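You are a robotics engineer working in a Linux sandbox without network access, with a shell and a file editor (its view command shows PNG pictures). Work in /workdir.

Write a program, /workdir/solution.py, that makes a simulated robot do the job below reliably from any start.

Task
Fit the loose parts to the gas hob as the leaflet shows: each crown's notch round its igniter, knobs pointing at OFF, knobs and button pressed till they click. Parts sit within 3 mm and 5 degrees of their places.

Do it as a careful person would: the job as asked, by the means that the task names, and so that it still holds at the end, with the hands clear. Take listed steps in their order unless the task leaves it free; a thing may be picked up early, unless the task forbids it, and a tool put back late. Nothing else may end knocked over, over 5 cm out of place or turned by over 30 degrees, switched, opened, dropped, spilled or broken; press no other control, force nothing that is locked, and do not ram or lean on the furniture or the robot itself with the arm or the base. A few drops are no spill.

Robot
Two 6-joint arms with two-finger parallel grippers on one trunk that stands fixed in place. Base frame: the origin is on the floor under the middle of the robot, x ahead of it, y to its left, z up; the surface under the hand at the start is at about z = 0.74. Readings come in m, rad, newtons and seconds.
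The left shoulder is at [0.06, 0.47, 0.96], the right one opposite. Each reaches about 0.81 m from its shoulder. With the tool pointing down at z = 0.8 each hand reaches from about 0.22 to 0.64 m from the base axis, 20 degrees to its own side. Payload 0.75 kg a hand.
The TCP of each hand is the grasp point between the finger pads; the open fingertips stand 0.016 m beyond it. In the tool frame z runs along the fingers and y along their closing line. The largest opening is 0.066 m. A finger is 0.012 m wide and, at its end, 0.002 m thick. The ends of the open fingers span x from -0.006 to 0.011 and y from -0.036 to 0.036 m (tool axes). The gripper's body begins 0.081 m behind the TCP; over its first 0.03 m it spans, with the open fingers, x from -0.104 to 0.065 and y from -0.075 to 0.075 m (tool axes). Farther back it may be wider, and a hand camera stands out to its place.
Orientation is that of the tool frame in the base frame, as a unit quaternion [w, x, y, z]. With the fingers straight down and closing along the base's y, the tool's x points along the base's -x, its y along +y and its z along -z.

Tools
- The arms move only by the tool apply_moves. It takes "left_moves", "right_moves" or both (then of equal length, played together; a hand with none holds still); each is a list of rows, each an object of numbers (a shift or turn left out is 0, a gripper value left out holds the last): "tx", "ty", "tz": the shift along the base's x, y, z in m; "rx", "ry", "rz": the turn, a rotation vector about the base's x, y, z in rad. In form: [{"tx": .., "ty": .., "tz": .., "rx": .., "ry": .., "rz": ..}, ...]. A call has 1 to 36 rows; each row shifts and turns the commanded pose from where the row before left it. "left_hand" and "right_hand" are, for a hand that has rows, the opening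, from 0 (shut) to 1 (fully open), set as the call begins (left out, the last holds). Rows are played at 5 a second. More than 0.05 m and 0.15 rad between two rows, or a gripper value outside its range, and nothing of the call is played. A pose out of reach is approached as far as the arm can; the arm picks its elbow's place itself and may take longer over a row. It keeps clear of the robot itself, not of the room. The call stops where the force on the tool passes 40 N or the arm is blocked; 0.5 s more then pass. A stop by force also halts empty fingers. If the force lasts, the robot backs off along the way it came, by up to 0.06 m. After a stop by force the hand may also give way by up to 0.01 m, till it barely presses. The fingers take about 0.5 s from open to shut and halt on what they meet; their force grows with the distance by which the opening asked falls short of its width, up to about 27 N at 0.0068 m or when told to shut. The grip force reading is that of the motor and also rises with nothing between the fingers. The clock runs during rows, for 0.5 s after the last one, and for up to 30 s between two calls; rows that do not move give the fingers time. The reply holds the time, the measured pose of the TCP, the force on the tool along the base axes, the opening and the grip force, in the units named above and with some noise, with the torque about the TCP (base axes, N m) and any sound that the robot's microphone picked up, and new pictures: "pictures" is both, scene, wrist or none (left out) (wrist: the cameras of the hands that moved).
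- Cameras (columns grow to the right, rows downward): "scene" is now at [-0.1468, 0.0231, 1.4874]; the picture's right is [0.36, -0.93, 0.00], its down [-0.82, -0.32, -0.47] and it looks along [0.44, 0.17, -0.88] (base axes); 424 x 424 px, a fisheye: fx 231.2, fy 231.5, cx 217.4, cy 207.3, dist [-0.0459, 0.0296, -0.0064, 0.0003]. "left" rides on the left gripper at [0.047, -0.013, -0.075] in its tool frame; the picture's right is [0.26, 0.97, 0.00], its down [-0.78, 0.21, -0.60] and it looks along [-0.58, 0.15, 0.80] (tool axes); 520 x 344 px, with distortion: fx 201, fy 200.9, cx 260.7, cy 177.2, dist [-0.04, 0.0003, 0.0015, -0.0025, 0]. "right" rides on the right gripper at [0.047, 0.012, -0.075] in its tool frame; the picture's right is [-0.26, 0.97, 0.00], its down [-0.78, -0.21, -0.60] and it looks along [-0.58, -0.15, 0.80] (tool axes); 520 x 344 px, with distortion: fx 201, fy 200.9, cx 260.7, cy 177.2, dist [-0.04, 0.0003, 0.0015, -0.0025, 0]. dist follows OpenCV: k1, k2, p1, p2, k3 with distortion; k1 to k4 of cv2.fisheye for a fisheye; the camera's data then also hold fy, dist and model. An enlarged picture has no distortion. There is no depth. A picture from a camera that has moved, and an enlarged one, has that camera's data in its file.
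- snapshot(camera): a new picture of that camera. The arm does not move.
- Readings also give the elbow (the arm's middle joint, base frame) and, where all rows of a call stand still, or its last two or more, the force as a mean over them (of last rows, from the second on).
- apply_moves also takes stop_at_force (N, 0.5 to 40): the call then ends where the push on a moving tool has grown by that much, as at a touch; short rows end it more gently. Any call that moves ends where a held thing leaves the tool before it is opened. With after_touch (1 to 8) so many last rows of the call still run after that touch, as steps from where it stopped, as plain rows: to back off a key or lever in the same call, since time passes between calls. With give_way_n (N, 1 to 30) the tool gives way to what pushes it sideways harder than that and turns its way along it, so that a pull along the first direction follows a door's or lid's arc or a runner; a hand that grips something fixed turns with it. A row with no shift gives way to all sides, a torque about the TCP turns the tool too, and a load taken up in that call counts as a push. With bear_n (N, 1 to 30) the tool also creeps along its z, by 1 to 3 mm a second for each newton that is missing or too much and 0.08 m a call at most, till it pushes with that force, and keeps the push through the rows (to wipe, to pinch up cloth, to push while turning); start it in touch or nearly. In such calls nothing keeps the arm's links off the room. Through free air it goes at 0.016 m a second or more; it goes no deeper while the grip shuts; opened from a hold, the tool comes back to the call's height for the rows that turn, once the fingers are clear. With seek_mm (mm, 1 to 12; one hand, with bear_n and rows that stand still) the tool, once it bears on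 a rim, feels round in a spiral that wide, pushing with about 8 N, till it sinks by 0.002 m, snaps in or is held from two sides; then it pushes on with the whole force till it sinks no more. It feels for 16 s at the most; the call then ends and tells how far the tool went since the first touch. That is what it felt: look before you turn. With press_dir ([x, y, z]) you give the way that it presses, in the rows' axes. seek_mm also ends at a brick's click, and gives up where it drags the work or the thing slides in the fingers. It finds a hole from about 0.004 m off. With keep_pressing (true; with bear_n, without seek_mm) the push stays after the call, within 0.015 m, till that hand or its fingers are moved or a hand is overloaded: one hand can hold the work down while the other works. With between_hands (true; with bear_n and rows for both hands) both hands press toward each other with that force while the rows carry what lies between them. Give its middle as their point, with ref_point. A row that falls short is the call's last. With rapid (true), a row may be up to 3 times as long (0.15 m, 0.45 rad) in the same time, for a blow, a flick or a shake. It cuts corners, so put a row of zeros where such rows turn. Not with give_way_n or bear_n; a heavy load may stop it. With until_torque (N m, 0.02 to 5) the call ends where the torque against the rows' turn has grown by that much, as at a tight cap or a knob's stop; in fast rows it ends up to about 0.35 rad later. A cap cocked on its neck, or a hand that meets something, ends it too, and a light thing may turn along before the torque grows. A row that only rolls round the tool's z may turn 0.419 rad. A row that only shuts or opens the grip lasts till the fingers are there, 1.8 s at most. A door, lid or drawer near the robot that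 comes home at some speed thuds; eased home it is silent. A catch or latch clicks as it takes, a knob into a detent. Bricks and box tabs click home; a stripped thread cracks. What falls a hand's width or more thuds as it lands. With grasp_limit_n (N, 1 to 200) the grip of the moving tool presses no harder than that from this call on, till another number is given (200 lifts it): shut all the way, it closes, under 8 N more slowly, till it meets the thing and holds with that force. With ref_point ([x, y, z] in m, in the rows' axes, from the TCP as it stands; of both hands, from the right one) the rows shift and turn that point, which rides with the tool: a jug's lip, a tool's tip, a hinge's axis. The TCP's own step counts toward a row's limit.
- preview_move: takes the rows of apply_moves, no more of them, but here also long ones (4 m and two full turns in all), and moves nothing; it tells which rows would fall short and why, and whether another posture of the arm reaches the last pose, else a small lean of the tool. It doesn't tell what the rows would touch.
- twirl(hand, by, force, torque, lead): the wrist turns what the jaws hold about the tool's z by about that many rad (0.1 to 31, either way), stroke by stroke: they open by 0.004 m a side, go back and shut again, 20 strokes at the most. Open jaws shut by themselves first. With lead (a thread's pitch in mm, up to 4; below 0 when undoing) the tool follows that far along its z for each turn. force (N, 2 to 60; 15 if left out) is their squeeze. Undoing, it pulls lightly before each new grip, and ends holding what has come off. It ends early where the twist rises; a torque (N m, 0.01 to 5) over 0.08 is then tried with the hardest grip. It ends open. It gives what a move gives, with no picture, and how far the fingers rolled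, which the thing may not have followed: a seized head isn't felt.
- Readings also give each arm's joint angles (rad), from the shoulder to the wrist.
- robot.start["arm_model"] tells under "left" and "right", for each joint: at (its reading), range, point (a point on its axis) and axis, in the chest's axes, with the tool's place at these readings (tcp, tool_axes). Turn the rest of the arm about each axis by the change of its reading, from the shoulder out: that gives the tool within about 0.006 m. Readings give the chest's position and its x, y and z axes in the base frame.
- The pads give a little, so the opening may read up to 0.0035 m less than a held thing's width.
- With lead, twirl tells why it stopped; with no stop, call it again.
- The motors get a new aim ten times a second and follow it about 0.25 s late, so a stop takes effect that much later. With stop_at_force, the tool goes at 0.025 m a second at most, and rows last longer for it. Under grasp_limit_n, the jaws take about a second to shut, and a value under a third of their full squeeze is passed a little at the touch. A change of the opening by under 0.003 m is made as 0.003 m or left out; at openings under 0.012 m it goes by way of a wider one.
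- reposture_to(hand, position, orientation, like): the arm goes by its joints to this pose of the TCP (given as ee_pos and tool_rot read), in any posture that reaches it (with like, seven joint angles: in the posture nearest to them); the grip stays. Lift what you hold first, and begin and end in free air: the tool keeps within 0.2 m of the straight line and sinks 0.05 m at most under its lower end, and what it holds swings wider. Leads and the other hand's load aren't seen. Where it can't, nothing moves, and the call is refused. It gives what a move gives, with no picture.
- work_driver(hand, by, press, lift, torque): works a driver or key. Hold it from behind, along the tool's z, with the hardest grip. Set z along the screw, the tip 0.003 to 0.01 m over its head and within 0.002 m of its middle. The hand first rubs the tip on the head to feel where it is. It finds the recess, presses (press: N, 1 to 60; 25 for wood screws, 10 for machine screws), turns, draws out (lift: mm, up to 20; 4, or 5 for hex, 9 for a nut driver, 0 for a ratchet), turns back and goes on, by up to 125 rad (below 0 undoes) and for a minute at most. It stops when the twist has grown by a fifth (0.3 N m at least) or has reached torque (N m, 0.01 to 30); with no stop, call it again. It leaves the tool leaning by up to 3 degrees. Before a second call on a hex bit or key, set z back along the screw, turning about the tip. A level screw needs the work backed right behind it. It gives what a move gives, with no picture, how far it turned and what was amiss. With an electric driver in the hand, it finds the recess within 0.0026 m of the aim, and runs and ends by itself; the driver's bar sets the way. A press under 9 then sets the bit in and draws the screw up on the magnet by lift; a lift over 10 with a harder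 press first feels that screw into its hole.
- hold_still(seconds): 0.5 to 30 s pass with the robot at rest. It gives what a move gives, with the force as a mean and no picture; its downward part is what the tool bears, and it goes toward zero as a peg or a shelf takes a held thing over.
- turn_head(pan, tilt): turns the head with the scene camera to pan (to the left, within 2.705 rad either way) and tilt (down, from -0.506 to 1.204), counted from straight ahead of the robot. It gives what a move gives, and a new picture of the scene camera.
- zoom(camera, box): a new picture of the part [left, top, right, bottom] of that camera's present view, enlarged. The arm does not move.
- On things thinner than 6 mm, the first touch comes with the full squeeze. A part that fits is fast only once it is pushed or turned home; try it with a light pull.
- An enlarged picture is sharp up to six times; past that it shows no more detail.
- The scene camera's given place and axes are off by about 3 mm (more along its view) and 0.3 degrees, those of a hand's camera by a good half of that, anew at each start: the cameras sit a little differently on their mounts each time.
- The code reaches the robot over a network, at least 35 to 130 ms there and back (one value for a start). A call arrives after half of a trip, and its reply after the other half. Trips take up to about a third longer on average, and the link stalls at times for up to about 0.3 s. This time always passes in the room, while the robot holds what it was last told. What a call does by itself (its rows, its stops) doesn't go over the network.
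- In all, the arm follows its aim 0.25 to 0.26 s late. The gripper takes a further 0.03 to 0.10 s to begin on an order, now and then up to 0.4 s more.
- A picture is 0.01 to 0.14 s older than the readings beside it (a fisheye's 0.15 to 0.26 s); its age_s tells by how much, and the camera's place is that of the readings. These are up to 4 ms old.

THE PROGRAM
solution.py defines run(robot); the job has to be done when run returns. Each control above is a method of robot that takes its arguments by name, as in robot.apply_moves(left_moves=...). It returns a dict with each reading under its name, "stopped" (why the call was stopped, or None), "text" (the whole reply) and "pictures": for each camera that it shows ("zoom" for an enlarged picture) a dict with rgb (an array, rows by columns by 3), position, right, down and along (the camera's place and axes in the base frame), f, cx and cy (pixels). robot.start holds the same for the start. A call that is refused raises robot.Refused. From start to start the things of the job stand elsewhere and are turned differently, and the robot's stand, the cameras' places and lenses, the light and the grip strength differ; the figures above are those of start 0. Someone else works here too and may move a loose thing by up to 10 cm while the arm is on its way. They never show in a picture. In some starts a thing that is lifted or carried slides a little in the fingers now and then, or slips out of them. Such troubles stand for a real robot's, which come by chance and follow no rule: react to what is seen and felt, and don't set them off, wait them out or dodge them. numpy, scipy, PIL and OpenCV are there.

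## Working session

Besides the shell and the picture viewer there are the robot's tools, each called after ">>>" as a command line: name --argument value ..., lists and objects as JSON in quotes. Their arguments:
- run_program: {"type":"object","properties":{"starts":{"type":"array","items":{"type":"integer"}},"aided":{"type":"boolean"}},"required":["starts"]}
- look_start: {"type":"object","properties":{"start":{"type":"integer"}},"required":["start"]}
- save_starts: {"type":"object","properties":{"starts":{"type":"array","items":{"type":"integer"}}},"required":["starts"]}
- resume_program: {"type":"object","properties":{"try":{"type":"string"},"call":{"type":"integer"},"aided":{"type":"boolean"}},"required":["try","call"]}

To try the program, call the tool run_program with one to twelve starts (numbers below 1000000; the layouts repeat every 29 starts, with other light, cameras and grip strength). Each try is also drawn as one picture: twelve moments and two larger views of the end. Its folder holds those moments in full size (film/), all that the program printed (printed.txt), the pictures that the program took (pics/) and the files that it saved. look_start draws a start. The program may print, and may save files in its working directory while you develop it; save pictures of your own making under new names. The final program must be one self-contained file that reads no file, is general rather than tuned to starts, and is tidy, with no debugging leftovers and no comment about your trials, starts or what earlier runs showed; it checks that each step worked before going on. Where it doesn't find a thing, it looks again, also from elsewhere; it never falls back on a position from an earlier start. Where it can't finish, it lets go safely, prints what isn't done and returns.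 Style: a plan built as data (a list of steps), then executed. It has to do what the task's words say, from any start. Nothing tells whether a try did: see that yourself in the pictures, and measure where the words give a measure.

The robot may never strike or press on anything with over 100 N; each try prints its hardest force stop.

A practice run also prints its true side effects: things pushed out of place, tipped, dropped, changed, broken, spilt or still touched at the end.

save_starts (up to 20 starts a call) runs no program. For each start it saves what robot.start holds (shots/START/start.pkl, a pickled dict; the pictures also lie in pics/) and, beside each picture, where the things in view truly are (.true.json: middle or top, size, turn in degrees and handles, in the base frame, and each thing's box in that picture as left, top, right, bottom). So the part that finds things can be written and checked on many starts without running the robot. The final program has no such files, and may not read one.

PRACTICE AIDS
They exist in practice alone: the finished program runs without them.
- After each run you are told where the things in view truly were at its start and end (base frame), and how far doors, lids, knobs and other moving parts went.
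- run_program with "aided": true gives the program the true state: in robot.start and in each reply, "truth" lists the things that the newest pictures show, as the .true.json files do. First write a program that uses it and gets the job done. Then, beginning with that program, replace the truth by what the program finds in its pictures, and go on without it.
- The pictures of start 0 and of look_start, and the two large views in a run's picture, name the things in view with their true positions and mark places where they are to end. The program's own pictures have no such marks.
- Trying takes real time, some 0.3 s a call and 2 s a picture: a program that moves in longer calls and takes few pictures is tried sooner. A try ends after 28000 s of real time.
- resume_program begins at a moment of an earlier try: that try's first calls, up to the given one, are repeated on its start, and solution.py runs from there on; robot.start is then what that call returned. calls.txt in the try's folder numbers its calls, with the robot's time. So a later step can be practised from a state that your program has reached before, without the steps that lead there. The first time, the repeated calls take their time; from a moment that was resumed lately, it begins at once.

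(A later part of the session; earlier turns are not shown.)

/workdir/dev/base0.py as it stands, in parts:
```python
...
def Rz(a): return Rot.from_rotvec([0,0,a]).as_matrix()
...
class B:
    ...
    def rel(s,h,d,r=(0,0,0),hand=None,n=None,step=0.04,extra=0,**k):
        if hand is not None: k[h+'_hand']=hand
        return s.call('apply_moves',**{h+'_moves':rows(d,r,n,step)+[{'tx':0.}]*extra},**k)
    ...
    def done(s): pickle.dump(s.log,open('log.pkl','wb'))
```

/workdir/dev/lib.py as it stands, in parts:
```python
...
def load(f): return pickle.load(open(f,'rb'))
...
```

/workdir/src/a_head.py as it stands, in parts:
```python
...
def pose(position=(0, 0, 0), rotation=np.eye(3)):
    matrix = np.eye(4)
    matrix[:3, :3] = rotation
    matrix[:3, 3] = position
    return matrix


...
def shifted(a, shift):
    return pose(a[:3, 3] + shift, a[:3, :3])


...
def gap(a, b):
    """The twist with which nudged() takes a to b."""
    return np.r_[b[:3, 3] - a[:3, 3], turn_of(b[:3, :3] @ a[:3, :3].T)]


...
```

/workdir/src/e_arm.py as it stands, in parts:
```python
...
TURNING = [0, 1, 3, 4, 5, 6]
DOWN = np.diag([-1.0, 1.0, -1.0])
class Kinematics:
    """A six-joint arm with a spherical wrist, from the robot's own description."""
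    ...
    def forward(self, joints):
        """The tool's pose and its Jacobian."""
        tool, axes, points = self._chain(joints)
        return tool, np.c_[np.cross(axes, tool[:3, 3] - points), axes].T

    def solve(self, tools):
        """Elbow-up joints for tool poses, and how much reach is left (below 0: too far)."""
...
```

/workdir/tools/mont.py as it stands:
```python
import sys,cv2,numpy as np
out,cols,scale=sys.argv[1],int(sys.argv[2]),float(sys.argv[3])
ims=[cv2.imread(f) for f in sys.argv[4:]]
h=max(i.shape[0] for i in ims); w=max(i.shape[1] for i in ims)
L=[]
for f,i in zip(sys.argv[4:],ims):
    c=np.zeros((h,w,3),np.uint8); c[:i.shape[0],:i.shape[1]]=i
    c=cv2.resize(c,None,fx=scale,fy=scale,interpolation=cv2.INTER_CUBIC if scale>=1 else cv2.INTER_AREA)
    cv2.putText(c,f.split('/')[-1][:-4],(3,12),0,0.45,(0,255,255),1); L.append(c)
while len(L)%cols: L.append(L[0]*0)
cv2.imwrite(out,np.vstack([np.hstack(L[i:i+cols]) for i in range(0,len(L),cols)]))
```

```bash
cd /workdir; cat dev/t5.py dev/bundle.py dev/t7.py dev/e5.py dev/t8.py dev/e3.py; cat shots/0/*scene.true.json 2>/dev/null | head -80; ls shots/0 shots/0/*
```

```text
exec(open('dev/lib.py').read()); exec(open('dev/bundle.py').read())
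def fn(p,a):
    sh=Shape(); V=lambda *x:np.array(x)*MM
    for i,k in enumerate('MMS'):
        x,y=p['bx%d'%i],p['by%d'%i]
        sh.circle(V(x,y,p['bh']-.5),p['ro'+k]*MM,ANY,.5,slope=(1,0))
        sh.circle(V(x,y,p['bhi']),p['ri'+k]*MM,DARK,1,slope=(-1,0),step=.002)
        sh.circle(V(x,y,p['fl']),p['rf'+k]*MM,DARK,1,step=.002)
        sh.ring(V(x,y,0),p['bh']*MM,p['ro'+k]*MM,p['ri'+k]*MM)
        sh.ring(V(x-p['ri'+k]-10,y,p['bh']),.014,.004)
        for sx,sy in itertools.product((1,-1),(1,-1)):
            c=V(x+sx*p['sd'],y+sy*p['sd'],0)
            sh.circle(c+V(0,0,p['sh']),p['sr']*MM,DARK,slope=(1,0))
            sh.circle(c+V(0,0,0),p['sr0']*MM,DARK,slope=(-1,0))
    for i in range(4):
        x,y=p['kx%d'%i],p['ky%d'%i]
        sh.circle(V(x,y,p['dh']),p['dr']*MM,DARK,slope=(1,0),step=.002)
        sh.circle(V(x,y,0),p['dr0']*MM,DARK,slope=(-1,0),step=.002)
        sh.ring(V(x,y,0),.02,.004)
        if i<3: sh.circle(V(x+p['dot'],y,0),p['dotr']*MM,DARK,.5)
    X,Y=p['X'],p['Y']
    for a,b,o in [((X,Y),(X,-Y),(1,0,0)),((-X,Y),(-X,-Y),(-1,0,0)),((X,Y),(-X,Y),(0,1,0)),((X,-Y),(-X,-Y),(0,-1,0))]:
        sh.line(V(*a,p['ez']),V(*b,p['ez']),o,ANY,.5,facing=-np.array(o),step=.008)
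    return sh
par=dict(bx0=90,by0=145,bx1=90,by1=-135,bx2=-85,by2=60,bh=8,bhi=8,roM=40,roS=33,riM=21,riS=14,rfM=21,rfS=14,fl=1,sd=49.5,sh=4,sr=10,sr0=10,dh=2,dr=11,dr0=11,dot=23,dotr=2.3,X=185,Y=240,ez=-.5,
  kx0=-135,kx1=-135,kx2=-135,kx3=-52,ky0=-85,ky1=-140,ky2=-195,ky3=-195)
HOB={0:(.44,.3),2:(.44,.4),6:(.39,.4),7:(.49,.25),13:(.49,.3)}
if __name__=='__main__':
  views=[];places={}; L=[]; sh=fn(par,0); t0=time.time()
  for s in HOB:
    run='007_start%d'%s; H=pose([*HOB[s],.785])
    for k in range(15):
        pics=[handpic(run,'h%02d_%s'%(k,t),'left') for t in '0z']; P=pics[0]
        e=inverse(P.tool@P.mount)@H
        tcp=inverse(P.mount)[:3,3]; A=np.eye(6); r=e[:3,3]-tcp; A[:3,3:]=-np.array([[0,-r[2],r[1]],[r[2],0,-r[0]],[-r[1],r[0],0]])
        cov=A@spread(5*MM,3*DEG)@A.T
        f=fit_shape(pics,sh,e,cov,keep=6)
        true=H@inverse(f.place)@inverse(P.mount)
        if s in (0,2): print(s,k,'%.2f %.0f'%(f.matched,f.count),(gap(P.tool,true)*[1e3,1e3,1e3,57.3,57.3,57.3]).round(1))
        if s==0 and k%2==0: L.append(draw(P,[(sh,f.place,(0,255,0))],1))
        if f.matched>.3:
            places[s,k]=dict(place=f.place,expected=e,cov=cov*4); views.append(dict(pics=pics,key=(s,k)))
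    pics=[Picture(load(f'runs/{run}/s_hob{t}.pkl')) for t in ['',0,1,2,3]]; e=inverse(pics[0].camera)@H; cov=spread(5*MM,.5*DEG)
    f=fit_shape(pics,sh,e,cov); print('scene',s,f.matched,(gap(H,pics[0].camera@f.place)*[1e3,1e3,1e3,57.3,57.3,57.3]).round(1))
    places[s,'s']=dict(place=f.place,expected=e,cov=cov*4); views.append(dict(pics=pics,key=(s,'s')))
  print(time.time()-t0,len(views))
  grid(L,3)
  bundle((views,places),fn,par,[k for k in par if k not in('X','Y')],(4,3,2,2,1.5,1.5))
  pickle.dump((par,places),open('dev/hobfit.pkl','wb'))
def bundle(views,fn,par,free,reaches=(4,3,2,2,1.5,1.5),verbose=True,psig=3.0):
    """views: dicts pics,key,arg ; places[key]=dict(place,expected,cov). par in mm."""
    views,places=views
    keys=list(places); n=len(free); N=n+6*len(keys); p0=dict(par)
    for reach in reaches:
        E=[]
        cache={}
        for v in views:
            a=v.get('arg')
            if a not in cache:
                sh=fn(par,a); base=sh.rows.copy(); D=[]
                for f in free:
                    q=dict(par); q[f]+=1e-5; r=fn(q,a).rows
                    D.append((r[:,:3]-base[:,:3])/1e-5 if len(r)==len(base) else base[:,:3]*0)
                sh.rows=np.c_[base,np.arange(len(base))]; cache[a]=sh,np.array(D).reshape(n,len(base),3)
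            sh,D=cache[a]; pl=places[v['key']]['place']; k=keys.index(v['key'])
            for pic in v['pics']:
                rows=visible_edges(pic,sh,pl)
                if len(rows)==0: continue
                J,miss,w,_=edge_equations(pic,sh,pl,reach)
                idx=rows[:,14].astype(int)
                G=np.einsum('fij,ij->if',D[:,idx]@pl[:3,:3].T,J[:,:3])
                E.append((np.r_[np.arange(n),n+6*k+np.arange(6)],np.c_[G,J],miss,w,v))
        x=np.zeros(N)
        for scale in (reach/2,reach/3,reach/4):
            H=np.zeros((N,N)); g=np.zeros(N)
            for i,f in enumerate(free): H[i,i]=1/psig**2; g[i]=-(par[f]-p0[f])/psig**2
            for k,key in enumerate(keys):
                P=places[key]; S=np.linalg.inv(P['cov']); s=slice(n+6*k,n+6*k+6); H[s,s]+=S; g[s]-=S@gap(P['expected'],P['place'])
            for ix,J,miss,w,v in E:
                t=w/(1+((miss-J@x[ix])/scale)**2)**2/(3*scale)**2
                H[np.ix_(ix,ix)]+=J.T@(t[:,None]*J); g[ix]+=J.T@(t*miss)
            x=np.linalg.solve(H,g)
        for i,f in enumerate(free): par[f]+=x[i]
        for k,key in enumerate(keys): places[key]['place']=nudged(places[key]['place'],x[n+6*k:n+6*k+6])
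    C=np.linalg.inv(H)
    m=np.concatenate([np.abs(e[2])[e[3]>.3] for e in E])
    if verbose: print(' '.join('%s=%.2f(%.2f)'%(f,par[f],np.sqrt(C[i,i])) for i,f in enumerate(free)),'| median miss %.2f, <1px %.2f'%(np.median(m),np.mean(m<1)))
    return par
exec(open('dev/lib.py').read())
from scipy.optimize import least_squares
out=load('dev/errdata.pkl')
def fkerr(K,q,E):
    # E: 7x6 twists: one before each joint (at its point), one at the tool
    turns=turn(K.axes*(q-K.home)[:,None]); F=np.eye(4)
    for i in range(6):
        p=K.points[i]; Re=turn(E[i,3:]); F=F@pose(p-Re@p+E[i,:3],Re)@pose(p-turns[i]@p,turns[i])
    return F@K.tool
def zero(K):
    K.tool,_=K.forward(np.zeros(6)); turns=turn(K.axes*(-K.home)[:,None]); F=np.eye(4); A=[];P=[]
    for a,p,r in zip(K.axes,K.points,turns):
        A.append(F[:3,:3]@a);P.append(carry(F,p)); F=F@pose(p-r@p,r)
    K.axes=np.array(A);K.points=np.array(P);K.home=np.zeros(6)
def model(name,K,q,x):
    E=np.zeros((6,6)); dq=x[:6].copy(); x=x[6:]
    T0,J=K.forward(q)
    if 'b' in name: E[0,:3]=x[:3]*.1; x=x[3:]
    if 'B' in name: E[0,3:5]=x[:2]; x=x[2:]
    if 'g' in name:
        tau=J[2]; dq[1]+=x[0]*tau[1]; dq[2]+=x[1]*tau[2]; dq[4]+=x[2]*tau[4]; x=x[3:]
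    if 'w' in name: E[5,:3]=x[:3]*.1; x=x[3:]
    if 'W' in name: E[5,3:5]=x[:2]; x=x[2:]
    if 'f' in name: E[4,:3]=x[:3]*.1; x=x[3:]
    if 's' in name: dq+=x[:6]*(q-[.4,.3,1.8,0,1,0]); x=x[6:]
    T=fkerr(K,q+dq,E)
    if 'a' in name: T[:3,3]=T0[:3,3]+(1+x[0])*(T[:3,3]-T0[:3,3]); x=x[1:]
    return gap(T0,T)
NP=dict(b=3,B=2,g=3,w=3,W=2,f=3,s=6,a=1)
for name in ['','b','bB','bg','bw','bW','bf','a','ab','bs','bgw','bBgwW','bBgwWfs']:
  R=[];X=[]
  for s in [0,2,6,7,13]:
    K=Kinematics(load(f'shots/{s}/start.pkl')['arm_model']['left'],np.array([0,0,.96])); zero(K)
    O=[o for o in out if o['s']==s]; Q=[np.array(o['read']['left_joint angles'])[TURNING] for o in O]; Y=np.array([gap(o['tool'],o['true']) for o in O])
    W=np.array([1e3,1e3,1e3,57.3*3,57.3*3,57.3*3])
    def res(x): return np.r_[((np.array([model(name,K,q,x) for q in Q])-Y)*W).ravel(),x*3]
    r=least_squares(res,np.zeros(6+sum(NP[c] for c in name))); R.append(r.fun[:6*len(O)].reshape(-1,6)/[1,1,1,3,3,3]); X.append(r.x)
  print(name.ljust(8),np.concatenate(R).std(0).round(2))
  if name in('b','ab','bw','bgw'): print((np.array(X)*57.3).round(1))
def run(robot):
    b=B(robot); h='left'; K=Kinematics(robot.start['arm_model'][h],np.array(robot.start['chest position']))
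    def rd(): return pose(*b.pose(h))
    cmd=[rd()]; rec=[]
    def to(T,extra=0,n=None,**k):
        g=gap(cmd[0],T); b.rel(h,g[:3],g[3:],extra=extra,n=n,**k); cmd[0]=T
        rec.append((K.solve(T)[0],K.solve(rd())[0],np.array(b.r[h+'_joint angles'])[TURNING],b.r[h+'_ft_force'],b.r[h+'_ft_torque'],b.r['clock']))
    rng=np.random.default_rng(1)
    for P,R in [([.35,.3,.87],Rz(-.5)@DOWN),([.58,.1,.87],Rz(-.6)@Ry(-.45)@DOWN)]:
        T=pose(P,R); to(T); q0=K.solve(T)[0]
        for i in range(3): to(T,extra=3)
        for u in list(np.arange(1,11))+list(np.arange(9,-11,-1))+list(np.arange(-9,1)):
            to(K.forward(q0+u*np.array([.002,.002,.002,.004,.004,.004]))[0])
        for i in range(25):
            to(K.forward(q0+rng.normal(size=6)*np.array([.012,.012,.012,.025,.025,.025]))[0])
    pickle.dump(rec,open('rec.pkl','wb')); b.done()
exec(open('dev/lib.py').read())
L=[]
for s in [0,7]:
  rec=load(f'runs/010_start{s}/rec.pkl'); n=len(rec)//2
  C=np.array([r[0] for r in rec])*1e3; Q=np.array([r[1] for r in rec])*1e3
  if s==0: print((Q-C)[:4].round(1))
  for j in range(6):
    L.append(plot([(C[a+3:a+44,j]-C[a,j],Q[a+3:a+44,j]-C[a,j]) for a in (0,n)],w=280,title='j%d'%j))
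  for j in range(6):
    L.append(plot([((C[a+44:a+n,j]-Q[a+43:a+n-1,j]),(Q[a+44:a+n,j]-Q[a+43:a+n-1,j])) for a in (0,n)],w=280,lines=False,title='j%d'%j))
grid(L,6)
def run(robot):
    b=B(robot); t0=time.time()
    def find(n,c0):
        L=[np.array(t['centre']) for t in b.r['truth'] if t['name']==n]
        return min(L,key=lambda c:np.linalg.norm(c-c0))
    RL=np.array([[0,0,1.],[-1,0,0],[0,-1,0]]).T
    b.go('left',[0.33,0.25,1.05],DOWN)
    b.go('left',[0.33,0.10,0.955],Rx(-np.pi/2)@Rz(-np.pi/2)@DOWN,it=2); print(b.pose('left'),b.r['left_joint angles'])
    for n,c0,z,tag in [('hob knob',[.331,-.204,.75],.764,'kn'),('medium burner crown',[.296,-.009,.75],.769,'mc'),('small burner crown',[.455,-.009,.75],.769,'sc'),('small burner cap',[.358,-.126,.75],.76,'scap'),('medium burner cap',[.379,-.324,.75],.76,'mcap'),('spark button cap',[.475,-.154,.75],.76,'bt')]:
        c=np.array(c0)
        for i in range(2):
            b.go('right',[c[0],c[1],.83],DOWN,hand=1,pictures='wrist'); c=find(n,c)
        b.go('right',[c[0],c[1],.80],DOWN,it=3)
        b.go('right',[c[0],c[1],z],DOWN,it=3,step=.01,stop_at_force=25)
        b.snap('right',tag+'_pre')
        b.rel('right',[0,0,0],hand=0,extra=3); print(n,c,b.pose('right')[0],b.r['right_grip_width'],b.r['right_finger_force'],b.r['right_ft_force'])
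        p0=b.pose('right')[0]
        b.rel('right',[0,0,.1])
        b.snap('right',tag+'_held'); b.zoom('right',[140,20,380,180],tag+'_heldz')
        print('  ',b.r['right_grip_width'])
        for i,(a,P) in enumerate([(0,[.33,0.0,1.012]),(0.8,[.33,-0.01,1.01]),(1.57,[.33,-0.015,1.0])]):
            b.go('right',P,Rx(a)@DOWN,it=2)
            p=b.snap('left',tag+'_%d'%i); P,R=b.pose('right'); u=proj(p,P+R[:,2]*.012); w=75
            b.zoom('left',[u[0]-w,max(0,u[1]-w*.66),u[0]+w,u[1]+w*.66],tag+'_%dz'%i)
        b.go('right',[.33,-.05,1.0],DOWN)
        b.go('right',p0+[0,0,.06],DOWN)
        b.go('right',p0+[0,0,.002],DOWN,step=.01,it=2)
        b.rel('right',[0,0,0],hand=1,extra=3)
        b.rel('right',[0,0,.08])
    print(time.time()-t0)
    b.done()
shots/0/start.pkl

shots/0:
pics
start.pkl

shots/0/pics:
000_left.json
000_left.png
000_left.true.json
000_right.json
000_right.png
000_right.true.json
000_scene.json
000_scene.png
000_scene.true.json
```

View /workdir/start0/pics/000_scene.png

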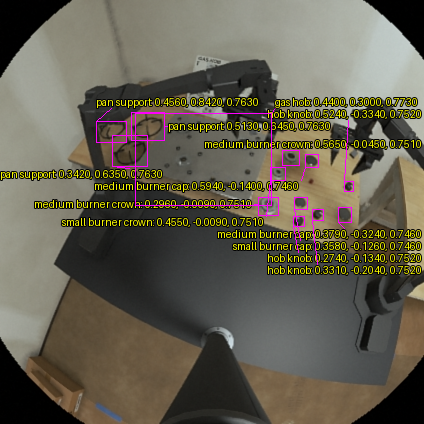

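```bash
cd /workdir; cat shots/0/pics/000_scene.true.json | head -c 1500; echo; ls runs/006_start0 runs/008_start0 | tr '\n' ' '; python3 tools/mont.py view/b.png 3 1 runs/006_start0/*_z.png
```

```text
{"time_s": 0.0, "things": [{"name": "medium burner crown", "centre": [0.565, -0.045, 0.751], "size": [0.073, 0.073, 0.023], "yaw": -83.0, "tilt": 0, "foot_top_z": [0.74, 0.763], "box": [282, 150, 299, 165]}, {"name": "medium burner cap", "centre": [0.379, -0.324, 0.746], "size": [0.062, 0.062, 0.012], "yaw": -61.0, "tilt": 0, "foot_top_z": [0.74, 0.752], "box": [338, 207, 351, 222]}, {"name": "pan support", "centre": [0.342, 0.635, 0.763], "size": [0.143, 0.143, 0.046], "yaw": -93.0, "tilt": 0, "foot_top_z": [0.74, 0.786], "box": [112, 135, 147, 166]}, {"name": "medium burner crown", "centre": [0.296, -0.009, 0.751], "size": [0.073, 0.073, 0.023], "yaw": -101.0, "tilt": 0, "foot_top_z": [0.74, 0.763], "box": [258, 197, 278, 215]}, {"name": "medium burner cap", "centre": [0.594, -0.14, 0.746], "size": [0.062, 0.062, 0.012], "yaw": -74.0, "tilt": 0, "foot_top_z": [0.74, 0.752], "box": [305, 154, 318, 167]}, {"name": "pan support", "centre": [0.513, 0.645, 0.763], "size": [0.143, 0.143, 0.046], "yaw": -98.0, "tilt": 0, "foot_top_z": [0.74, 0.786], "box": [131, 112, 164, 140]}, {"name": "small burner crown", "centre": [0.455, -0.009, 0.751], "size": [0.059, 0.059, 0.023], "yaw": -142.0, "tilt": 0, "foot_top_z": [0.74, 0.763], "box": [270, 167, 285, 180]}, {"name": "small burner cap", "centre": [0.358, -0.126, 0.746], "size": [0.048, 0.048, 0.012], "yaw": -170.0, "tilt": 0, "foot_top_z": [0.74, 0.752], "box": [294, 197, 307, 209]}, {"name": "pan support", "centre": [0.456, 0.842, 
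runs/006_start0: bt_0.pkl bt_0.png bt_z.pkl bt_z.png calls.txt film film.png hob0_0.pkl hob0_0.png hob0_z.pkl hob0_z.png hob1_0.pkl hob1_0.png hob1_z.pkl hob1_z.png hob2_0.pkl hob2_0.png hob2_z.pkl hob2_z.png hob3_0.pkl hob3_0.png hob3_z.pkl hob3_z.png hob4_0.pkl hob4_0.png hob4_z.pkl hob4_z.png kn_0.pkl kn_0.png kn_z.pkl kn_z.png log.pkl mc_0.pkl mc_0.png mc_z.pkl mc_z.png mcap_0.pkl mcap_0.png mcap_z.pkl mcap_z.png pics printed.txt sc_0.pkl sc_0.png sc_z.pkl sc_z.png solution.py  runs/008_start0: bt_0.pkl bt_0.png bt_0z.pkl bt_0z.png bt_1.pkl bt_1.png bt_1z.pkl bt_1z.png bt_2.pkl bt_2.png bt_2z.pkl bt_2z.png bt_held.pkl bt_held.png bt_heldz.pkl bt_heldz.png bt_pre.pkl bt_pre.png calls.txt film film.png kn_0.pkl kn_0.png kn_0z.pkl kn_0z.png kn_1.pkl kn_1.png kn_1z.pkl kn_1z.png kn_2.pkl kn_2.png kn_2z.pkl kn_2z.png kn_held.pkl kn_held.png kn_heldz.pkl kn_heldz.png kn_pre.pkl kn_pre.png log.pkl mc_0.pkl mc_0.png mc_0z.pkl mc_0z.png mc_1.pkl mc_1.png mc_1z.pkl mc_1z.png mc_2.pkl mc_2.png mc_2z.pkl mc_2z.png mc_held.pkl mc_held.png mc_heldz.pkl mc_heldz.png mc_pre.pkl mc_pre.png mcap_0.pkl mcap_0.png mcap_0z.pkl mcap_0z.png mcap_1.pkl mcap_1.png mcap_1z.pkl mcap_1z.png mcap_2.pkl mcap_2.png mcap_2z.pkl mcap_2z.png mcap_held.pkl mcap_held.png mcap_heldz.pkl mcap_heldz.png mcap_pre.pkl mcap_pre.png pics printed.txt sc_0.pkl sc_0.png sc_0z.pkl sc_0z.png sc_1.pkl sc_1.png sc_1z.pkl sc_1z.png sc_2.pkl sc_2.png sc_2z.pkl sc_2z.png sc_held.pkl sc_held.png sc_heldz.pkl sc_heldz.png sc_pre.pkl sc_pre.png scap_0.pkl scap_0.png scap_0z.pkl scap_0z.png scap_1.pkl scap_1.png scap_1z.pkl scap_1z.png scap_2.pkl scap_2.png scap_2z.pkl scap_2z.png scap_held.pkl scap_held.png scap_heldz.pkl scap_heldz.png scap_pre.pkl scap_pre.png solution.py 
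```

View /workdir/view/a.png

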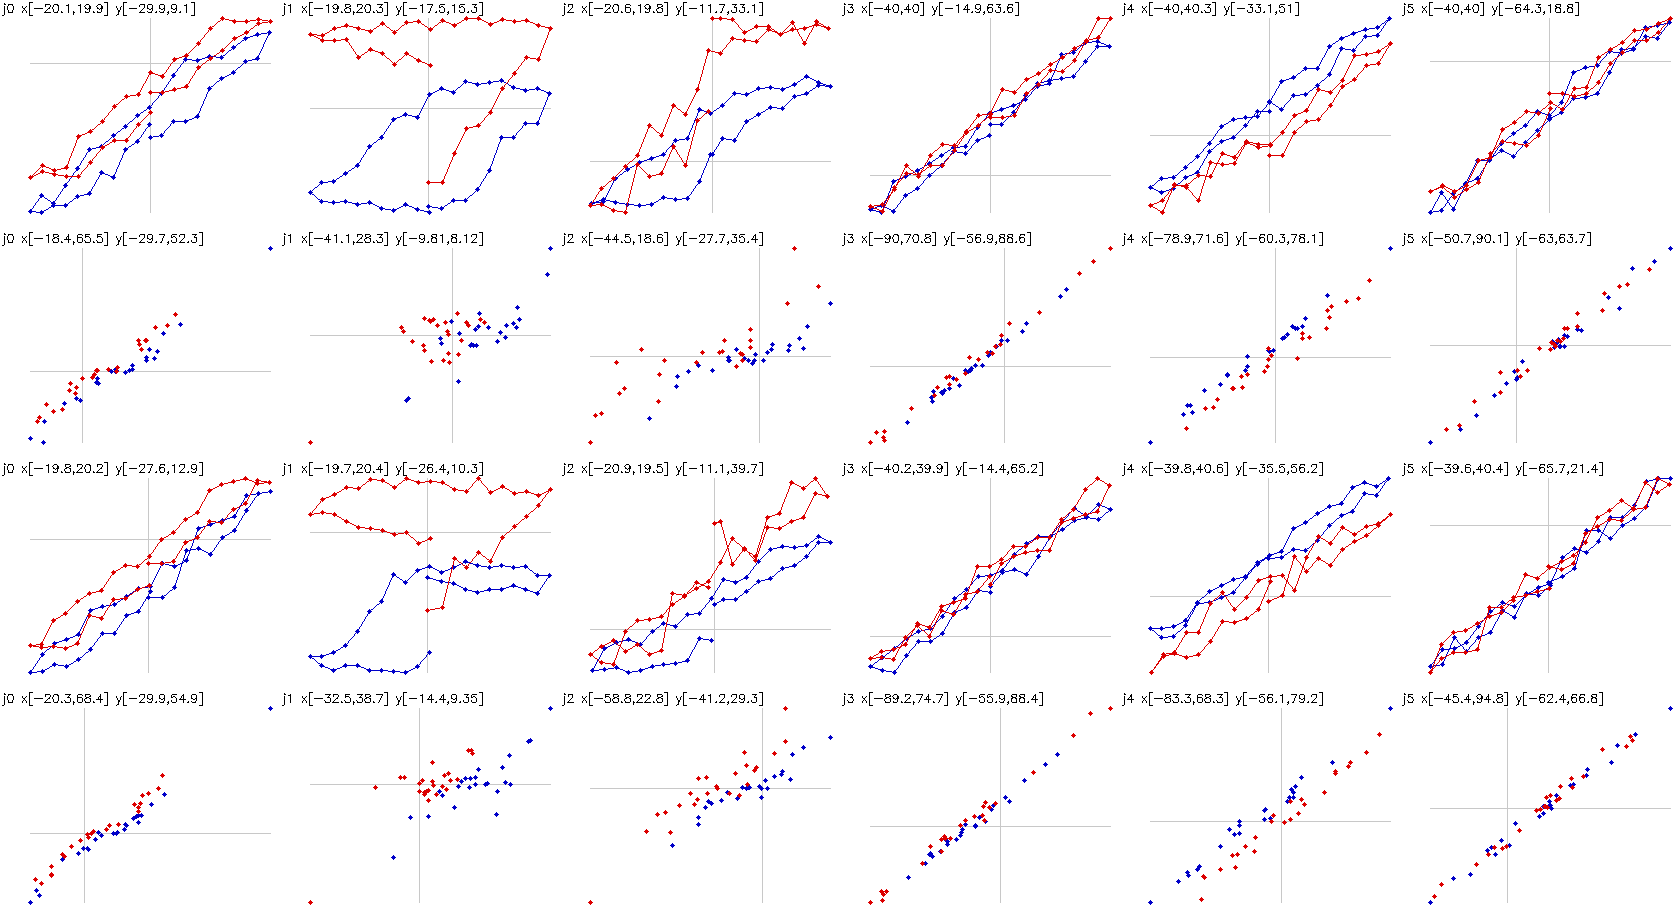

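```bash
cd /workdir; cat > dev/t9.py <<'E'
exec(open('dev/lib.py').read())
log=load('runs/010_start0/log.pkl')
for f,k,r in log[:16]:
    print(len(k['left_moves']),r['clock'],r['left_ee_pos'],r['left_tool_rot'],r['left_joint angles'],r['left_ft_force'],r['left_elbow'])
print(log[0][2].keys())
E
python3 dev/t9.py; head -c 1200 runs/010_start0/calls.txt
```

```text
8 2.2 [0.35, 0.302, 0.8763] [-0.001, 0.245, 0.969, -0.008] [0.517, 0.108, 0.0, 2.089, 0.019, 0.944, 0.009] [1.8, -0.4, 4.9] [0.14, 0.4249, 1.252]
4 3.5 [0.3495, 0.3022, 0.8757] [-0.001, 0.246, 0.969, -0.008] [0.517, 0.108, 0.0, 2.091, 0.019, 0.941, 0.007] [1.5, -1.6, 4.6] [0.14, 0.4249, 1.252]
4 4.9 [0.3493, 0.3024, 0.8754] [-0.002, 0.246, 0.969, -0.008] [0.517, 0.108, 0.0, 2.091, 0.019, 0.941, 0.007] [0.9, -1.6, 4.0] [0.14, 0.4249, 1.252]
4 6.3 [0.3491, 0.3025, 0.8752] [-0.002, 0.246, 0.969, -0.008] [0.517, 0.108, 0.0, 2.093, 0.019, 0.941, 0.007] [0.7, -1.3, 4.4] [0.14, 0.4249, 1.252]
1 7.0 [0.3484, 0.3027, 0.8744] [-0.002, 0.245, 0.969, -0.008] [0.517, 0.108, 0.0, 2.096, 0.019, 0.939, 0.007] [3.1, -1.6, 3.5] [0.14, 0.4249, 1.252]
1 7.8 [0.3465, 0.3018, 0.8741] [-0.006, 0.242, 0.97, -0.009] [0.518, 0.11, 0.0, 2.096, 0.026, 0.944, 0.014] [0.0, 0.6, 2.8] [0.1399, 0.424, 1.2518]
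1 8.8 [0.3445, 0.3017, 0.8731] [-0.009, 0.24, 0.971, -0.011] [0.518, 0.11, 0.0, 2.1, 0.031, 0.944, 0.014] [2.2, -1.3, 1.7] [0.1399, 0.424, 1.2518]
1 9.6 [0.3426, 0.3014, 0.8721] [-0.013, 0.238, 0.971, -0.012] [0.52, 0.112, 0.0, 2.101, 0.037, 0.948, 0.017] [0.2, 0.6, 2.4] [0.14, 0.4239, 1.251]
1 10.4 [0.3399, 0.3006, 0.8707] [-0.018, 0.236, 0.971, -0.011] [0.525, 0.115, 0.0, 2.101, 0.038, 0.955, 0.023] [0.5, -0.7, 3.6] [0.1411, 0.4231, 1.2509]
1 11.2 [0.3372, 0.3012, 0.869] [-0.026, 0.232, 0.972, -0.009] [0.527, 0.12, 0.0, 2.103, 0.038, 0.963, 0.035] [-1.8, 2.1, 1.6] [0.142, 0.4217, 1.251]
1 11.9 [0.3362, 0.3012, 0.8684] [-0.027, 0.232, 0.972, -0.009] [0.529, 0.12, 0.0, 2.107, 0.038, 0.963, 0.037] [2.7, -1.6, 2.9] [0.142, 0.4217, 1.251]
1 12.7 [0.3339, 0.3005, 0.8676] [-0.032, 0.229, 0.973, -0.01] [0.531, 0.122, 0.0, 2.107, 0.045, 0.969, 0.04] [-1.4, 0.9, 2.9] [0.1429, 0.422, 1.2501]
1 13.4 [0.3325, 0.2999, 0.8672] [-0.034, 0.228, 0.973, -0.012] [0.531, 0.124, 0.0, 2.108, 0.052, 0.969, 0.04] [1.7, -0.8, 3.2] [0.143, 0.4212, 1.2501]
1 14.2 [0.33, 0.2994, 0.8657] [-0.04, 0.227, 0.973, -0.01] [0.536, 0.127, 0.0, 2.108, 0.052, 0.977, 0.045] [0.5, 1.2, 2.2] [0.1443, 0.4199, 1.2501]
1 15.0 [0.3303, 0.2991, 0.8652] [-0.039, 0.227, 0.973, -0.011] [0.536, 0.129, 0.0, 2.108, 0.054, 0.974, 0.045] [3.5, -2.5, 3.2] [0.1443, 0.4199, 1.2501]
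1 15.7 [0.3302, 0.2995, 0.865] [-0.039, 0.227, 0.973, -0.011] [0.536, 0.129, 0.0, 2.108, 0.052, 0.974, 0.045] [-4.1, 1.9, -0.4] [0.1443, 0.4199, 1.2501]
dict_keys(['stopped', 'clock', 'left_ee_pos', 'left_tool_rot', 'left_ft_force', 'left_ft_torque', 'left_grip_width', 'left_finger_force', 'left_joint angles', 'left_elbow', 'right_ee_pos', 'right_tool_rot', 'right_ft_force', 'right_ft_torque', 'right_grip_width', 'right_finger_force', 'right_joint angles', 'right_elbow', "left joints allow a turn about the tool's z of", 'chest position', 'chest axes', 'head pan, tilt'])
1 2.2 s apply_moves
2 3.5 s apply_moves
3 4.9 s apply_moves
4 6.3 s apply_moves
5 7.0 s apply_moves
6 7.8 s apply_moves
7 8.8 s apply_moves
8 9.6 s apply_moves
9 10.4 s apply_moves
10 11.2 s apply_moves
11 11.9 s apply_moves
12 12.7 s apply_moves
13 13.4 s apply_moves
14 14.2 s apply_moves
15 15.0 s apply_moves
16 15.7 s apply_moves
17 16.5 s apply_moves
18 17.3 s apply_moves
19 18.0 s apply_moves
20 18.8 s apply_moves
21 19.6 s apply_moves
22 20.3 s apply_moves
23 21.1 s apply_moves
24 21.8 s apply_moves
25 22.6 s apply_moves
26 23.4 s apply_moves
27 24.1 s apply_moves
28 24.9 s apply_moves
29 25.7 s apply_moves
30 26.4 s apply_moves
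31 27.2 s apply_moves
32 28.1 s apply_moves
33 28.9 s apply_moves
34 29.6 s apply_moves
35 30.4 s apply_moves
36 31.2 s apply_moves
37 31.9 s apply_moves
38 32.7 s apply_moves
39 33.5 s apply_moves
40 34.2 s apply_moves
41 35.0 s apply_moves
42 35.8 s apply_moves
43 36.5 s apply_moves
44 37.3 s apply_moves
45 38.0 s apply_moves
46 38.8 s apply_moves
47 39.6 s apply_moves
48 40.3 s apply_moves
49 41.1 s apply_moves
50 41.9 s apply_moves
51 42.7 s apply_moves
52 43.5 s apply_moves
53 44.3 s apply_moves
54 45.0 s apply_moves
55 45.8 s apply_moves
56 46.5
```

View /workdir/view/b.png

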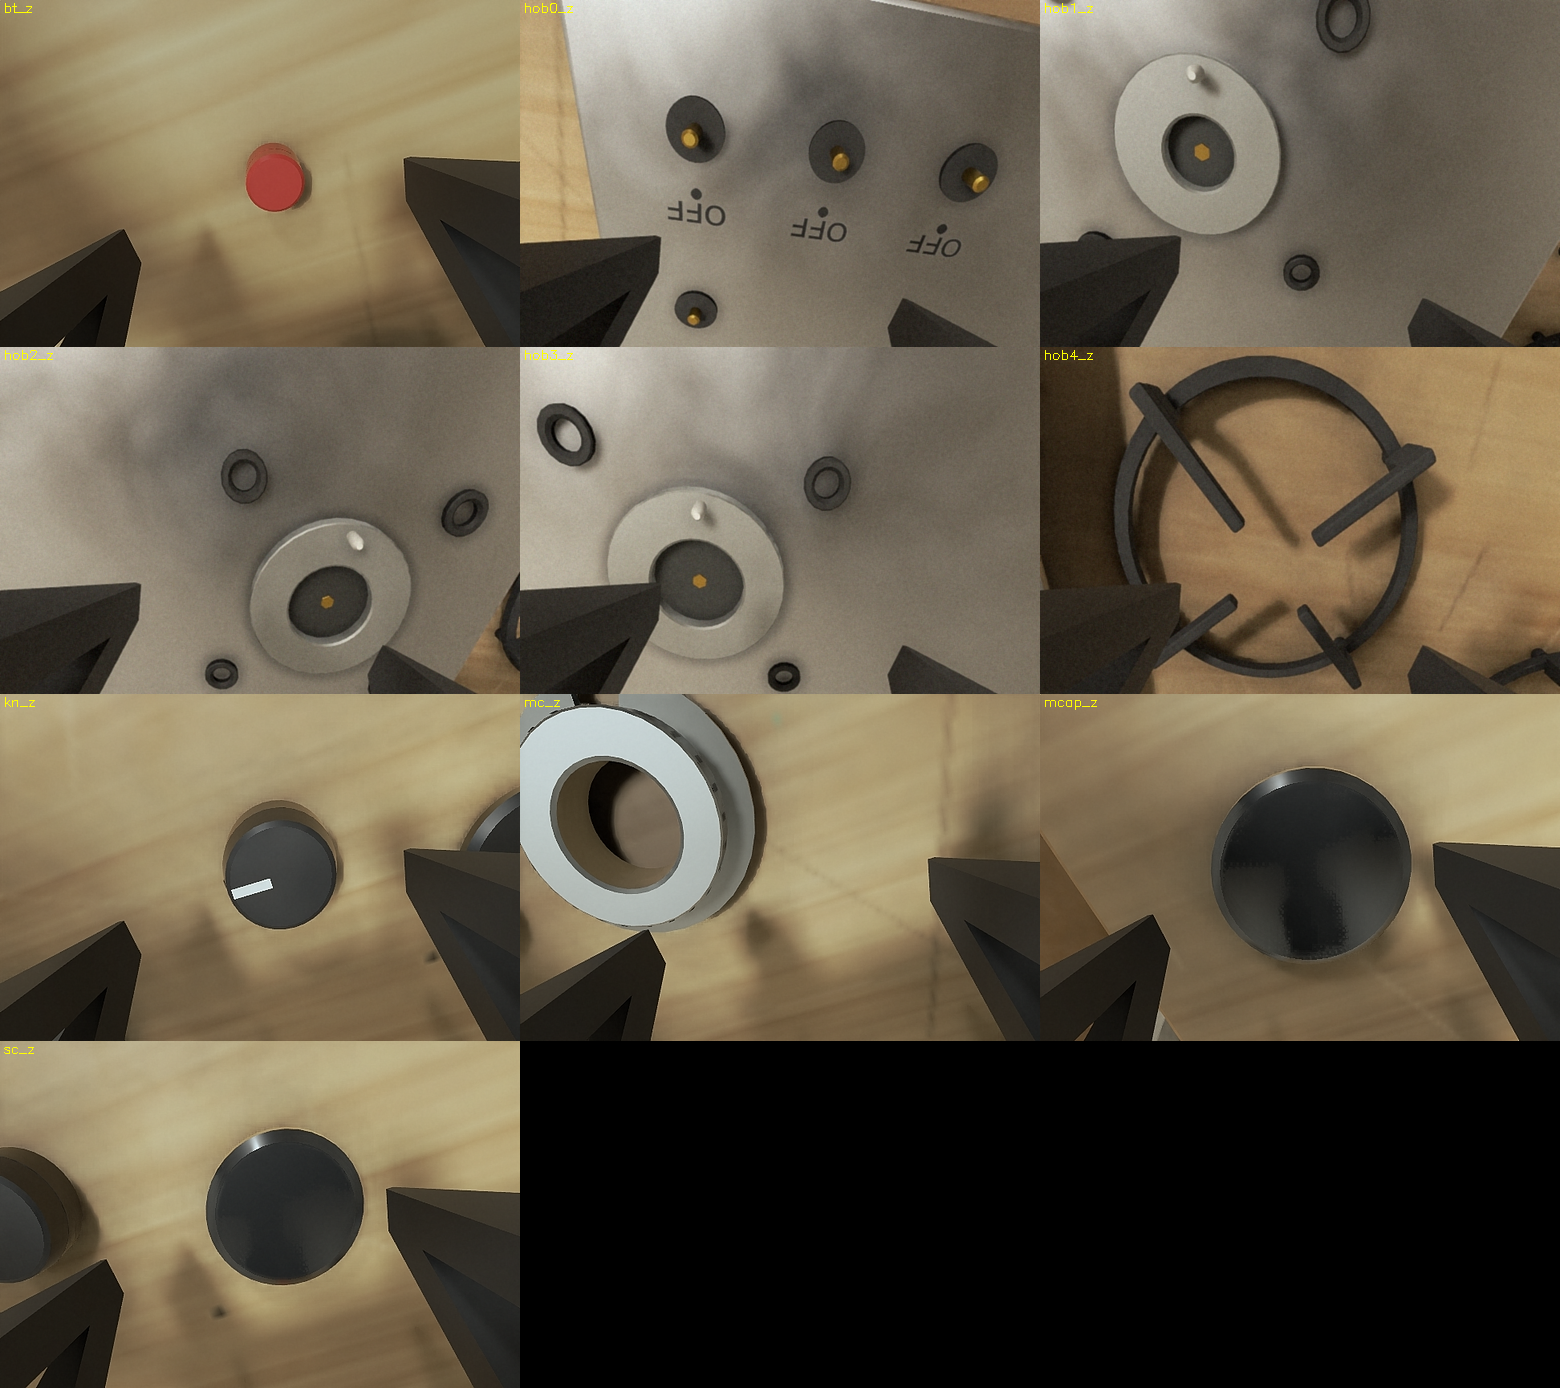

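```bash
cd /workdir; R=runs/008_start0; python3 tools/mont.py view/b.png 3 1 $R/mc_pre.png $R/mc_held.png $R/mc_0z.png $R/mc_1z.png $R/mc_2z.png $R/sc_held.png $R/sc_0z.png $R/sc_1z.png $R/sc_2z.png
```

```text
(no output)
```

View /workdir/view/b.png

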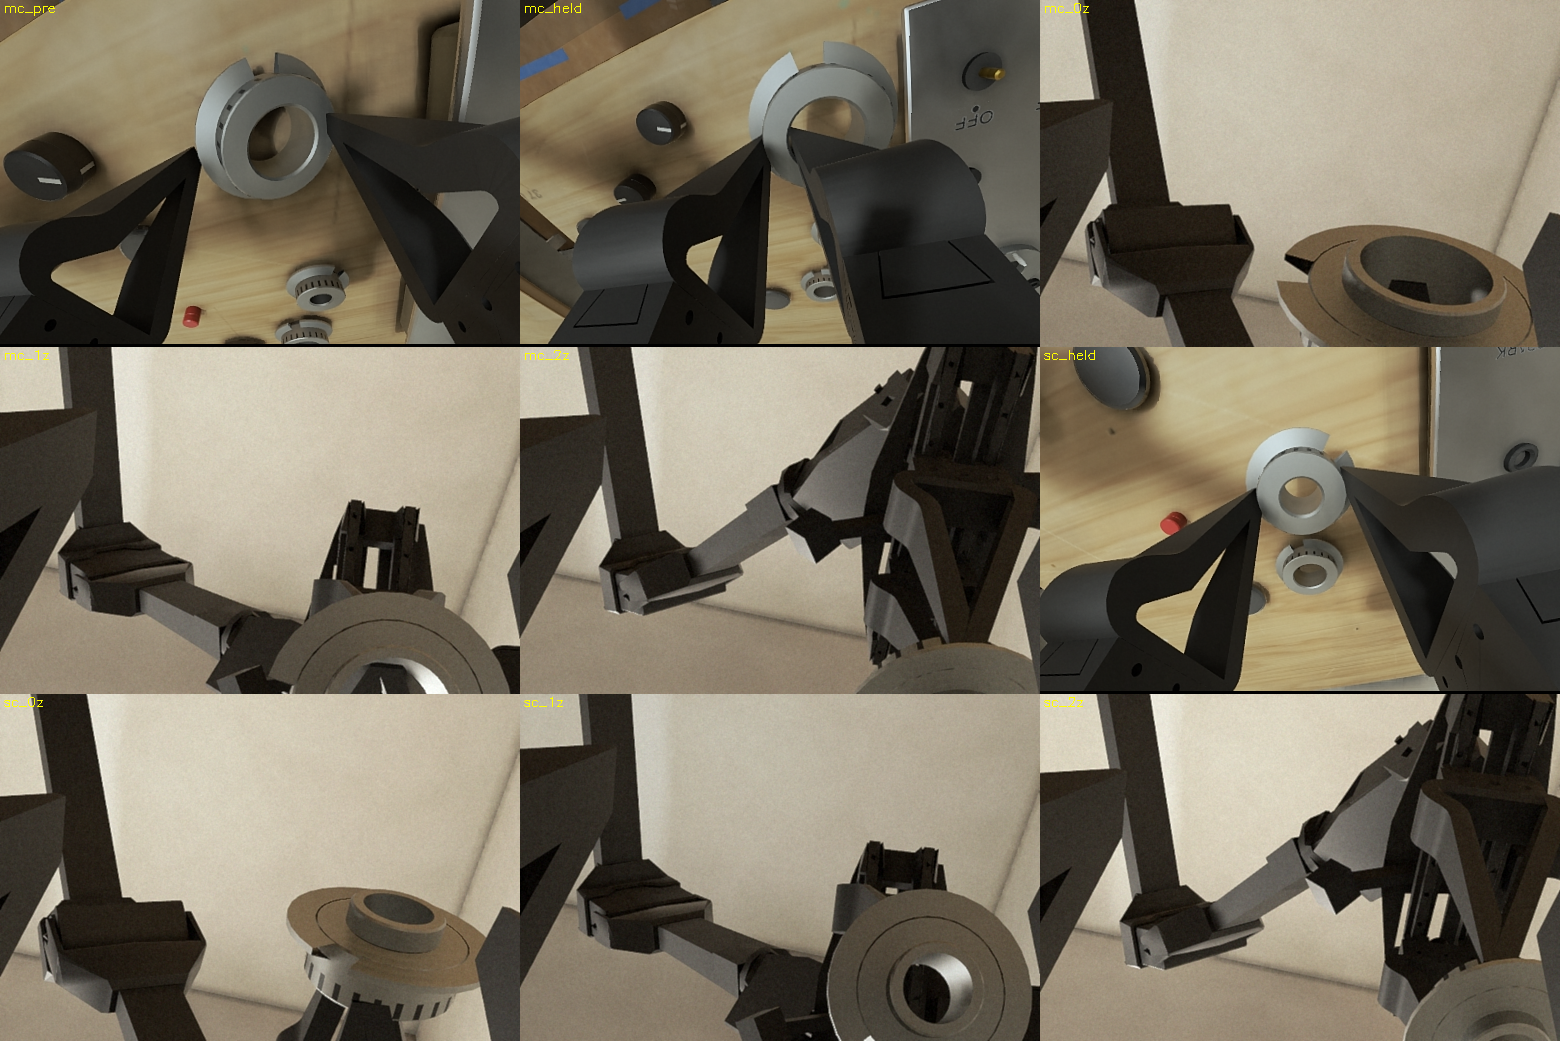

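```bash
cd /workdir; cat > dev/e6.py <<'E'
def run(robot):
    b=B(robot); h='left'; K=Kinematics(robot.start['arm_model'][h],np.array(robot.start['chest position']))
    def rd(): return pose(*b.pose(h))
    cmd=[rd()]; rec={}
    def to(tag,T,extra=0,n=None,**k):
        g=gap(cmd[0],T); b.rel(h,g[:3],g[3:],extra=extra,n=n,**k); cmd[0]=T
        rec.setdefault(tag,[]).append((T,rd(),np.array(b.r[h+'_joint angles'])[TURNING],b.r[h+'_ft_force'],b.r['clock']))
    T=pose([.45,.25,.87],Rz(-.5)@DOWN); to('x',T); q0=K.solve(T)[0]; e=np.eye(6)
    for j,s in [(4,.0015),(3,.0015),(0,.001),(2,.0015),(1,.002)]:
        for u in list(range(0,20))+list(range(20,-1,-1)): to('j%d'%j,K.forward(q0+u*s*e[j])[0])
    for i in range(8):
        to('up',shifted(T,[0,0,.02])); to('rep',T)
    for i in range(8):
        to('up',shifted(T,[0,0,.02])); to('rep5',T,n=5)
    for i in range(20): to('down',shifted(T,[0,0,-.001*i]))
    pickle.dump(rec,open('rec.pkl','wb')); b.done()
E
cat src/a_head.py src/e_arm.py dev/base0.py dev/e6.py > solution.py
```

```text
(no output)
```

>>> run_program --starts '[0]'

```text
start 0: the program ran to its end; ended at 207 s after 258 calls; force stops 0; side effects: none; picture: runs/011_start0/film.png
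truly, at the start (base frame, m): medium burner crown middle [0.565, -0.045, 0.751], turned -83.0 degrees; medium burner cap middle [0.379, -0.324, 0.746], turned -61.0 degrees; pan support middle [0.342, 0.635, 0.763], turned -93.0 degrees; medium burner crown middle [0.296, -0.009, 0.751], turned -101.0 degrees; medium burner cap middle [0.594, -0.14, 0.746], turned -74.0 degrees; pan support middle [0.513, 0.645, 0.763], turned -98.0 degrees; small burner crown middle [0.455, -0.009, 0.751], turned -142.0 degrees; small burner cap middle [0.358, -0.126, 0.746], turned -170.0 degrees; pan support middle [0.456, 0.842, 0.763], turned 156.0 degrees; hob knob middle [0.274, -0.134, 0.752], turned -26.0 degrees; hob knob middle [0.331, -0.204, 0.752], turned 177.0 degrees; hob knob middle [0.524, -0.334, 0.752], turned 150.0 degrees; spark button cap middle [0.475, -0.154, 0.748], turned 39.0 degrees; gas hob middle [0.44, 0.3, 0.773], turned -90.0 degrees
truly, at the end (base frame, m): medium burner crown middle [0.565, -0.045, 0.751], turned -83.0 degrees; medium burner cap middle [0.379, -0.324, 0.746], turned -61.0 degrees; pan support middle [0.342, 0.635, 0.763], turned -93.0 degrees; medium burner crown middle [0.296, -0.009, 0.751], turned -101.0 degrees; medium burner cap middle [0.594, -0.14, 0.746], turned -74.0 degrees; pan support middle [0.513, 0.645, 0.763], turned -98.0 degrees; small burner crown middle [0.455, -0.009, 0.751], turned -142.0 degrees; small burner cap middle [0.358, -0.126, 0.746], turned -170.0 degrees; pan support middle [0.456, 0.842, 0.763], turned 156.0 degrees; hob knob middle [0.274, -0.134, 0.752], turned -26.0 degrees; hob knob middle [0.331, -0.204, 0.752], turned 177.0 degrees; hob knob middle [0.524, -0.334, 0.752], turned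 150.0 degrees; spark button cap middle [0.475, -0.154, 0.748], turned 39.0 degrees; gas hob middle [0.44, 0.3, 0.773], turned -90.0 degrees; gas hob leaflet middle [0.777, 0.32, 0.873], turned -98.0 degrees
```

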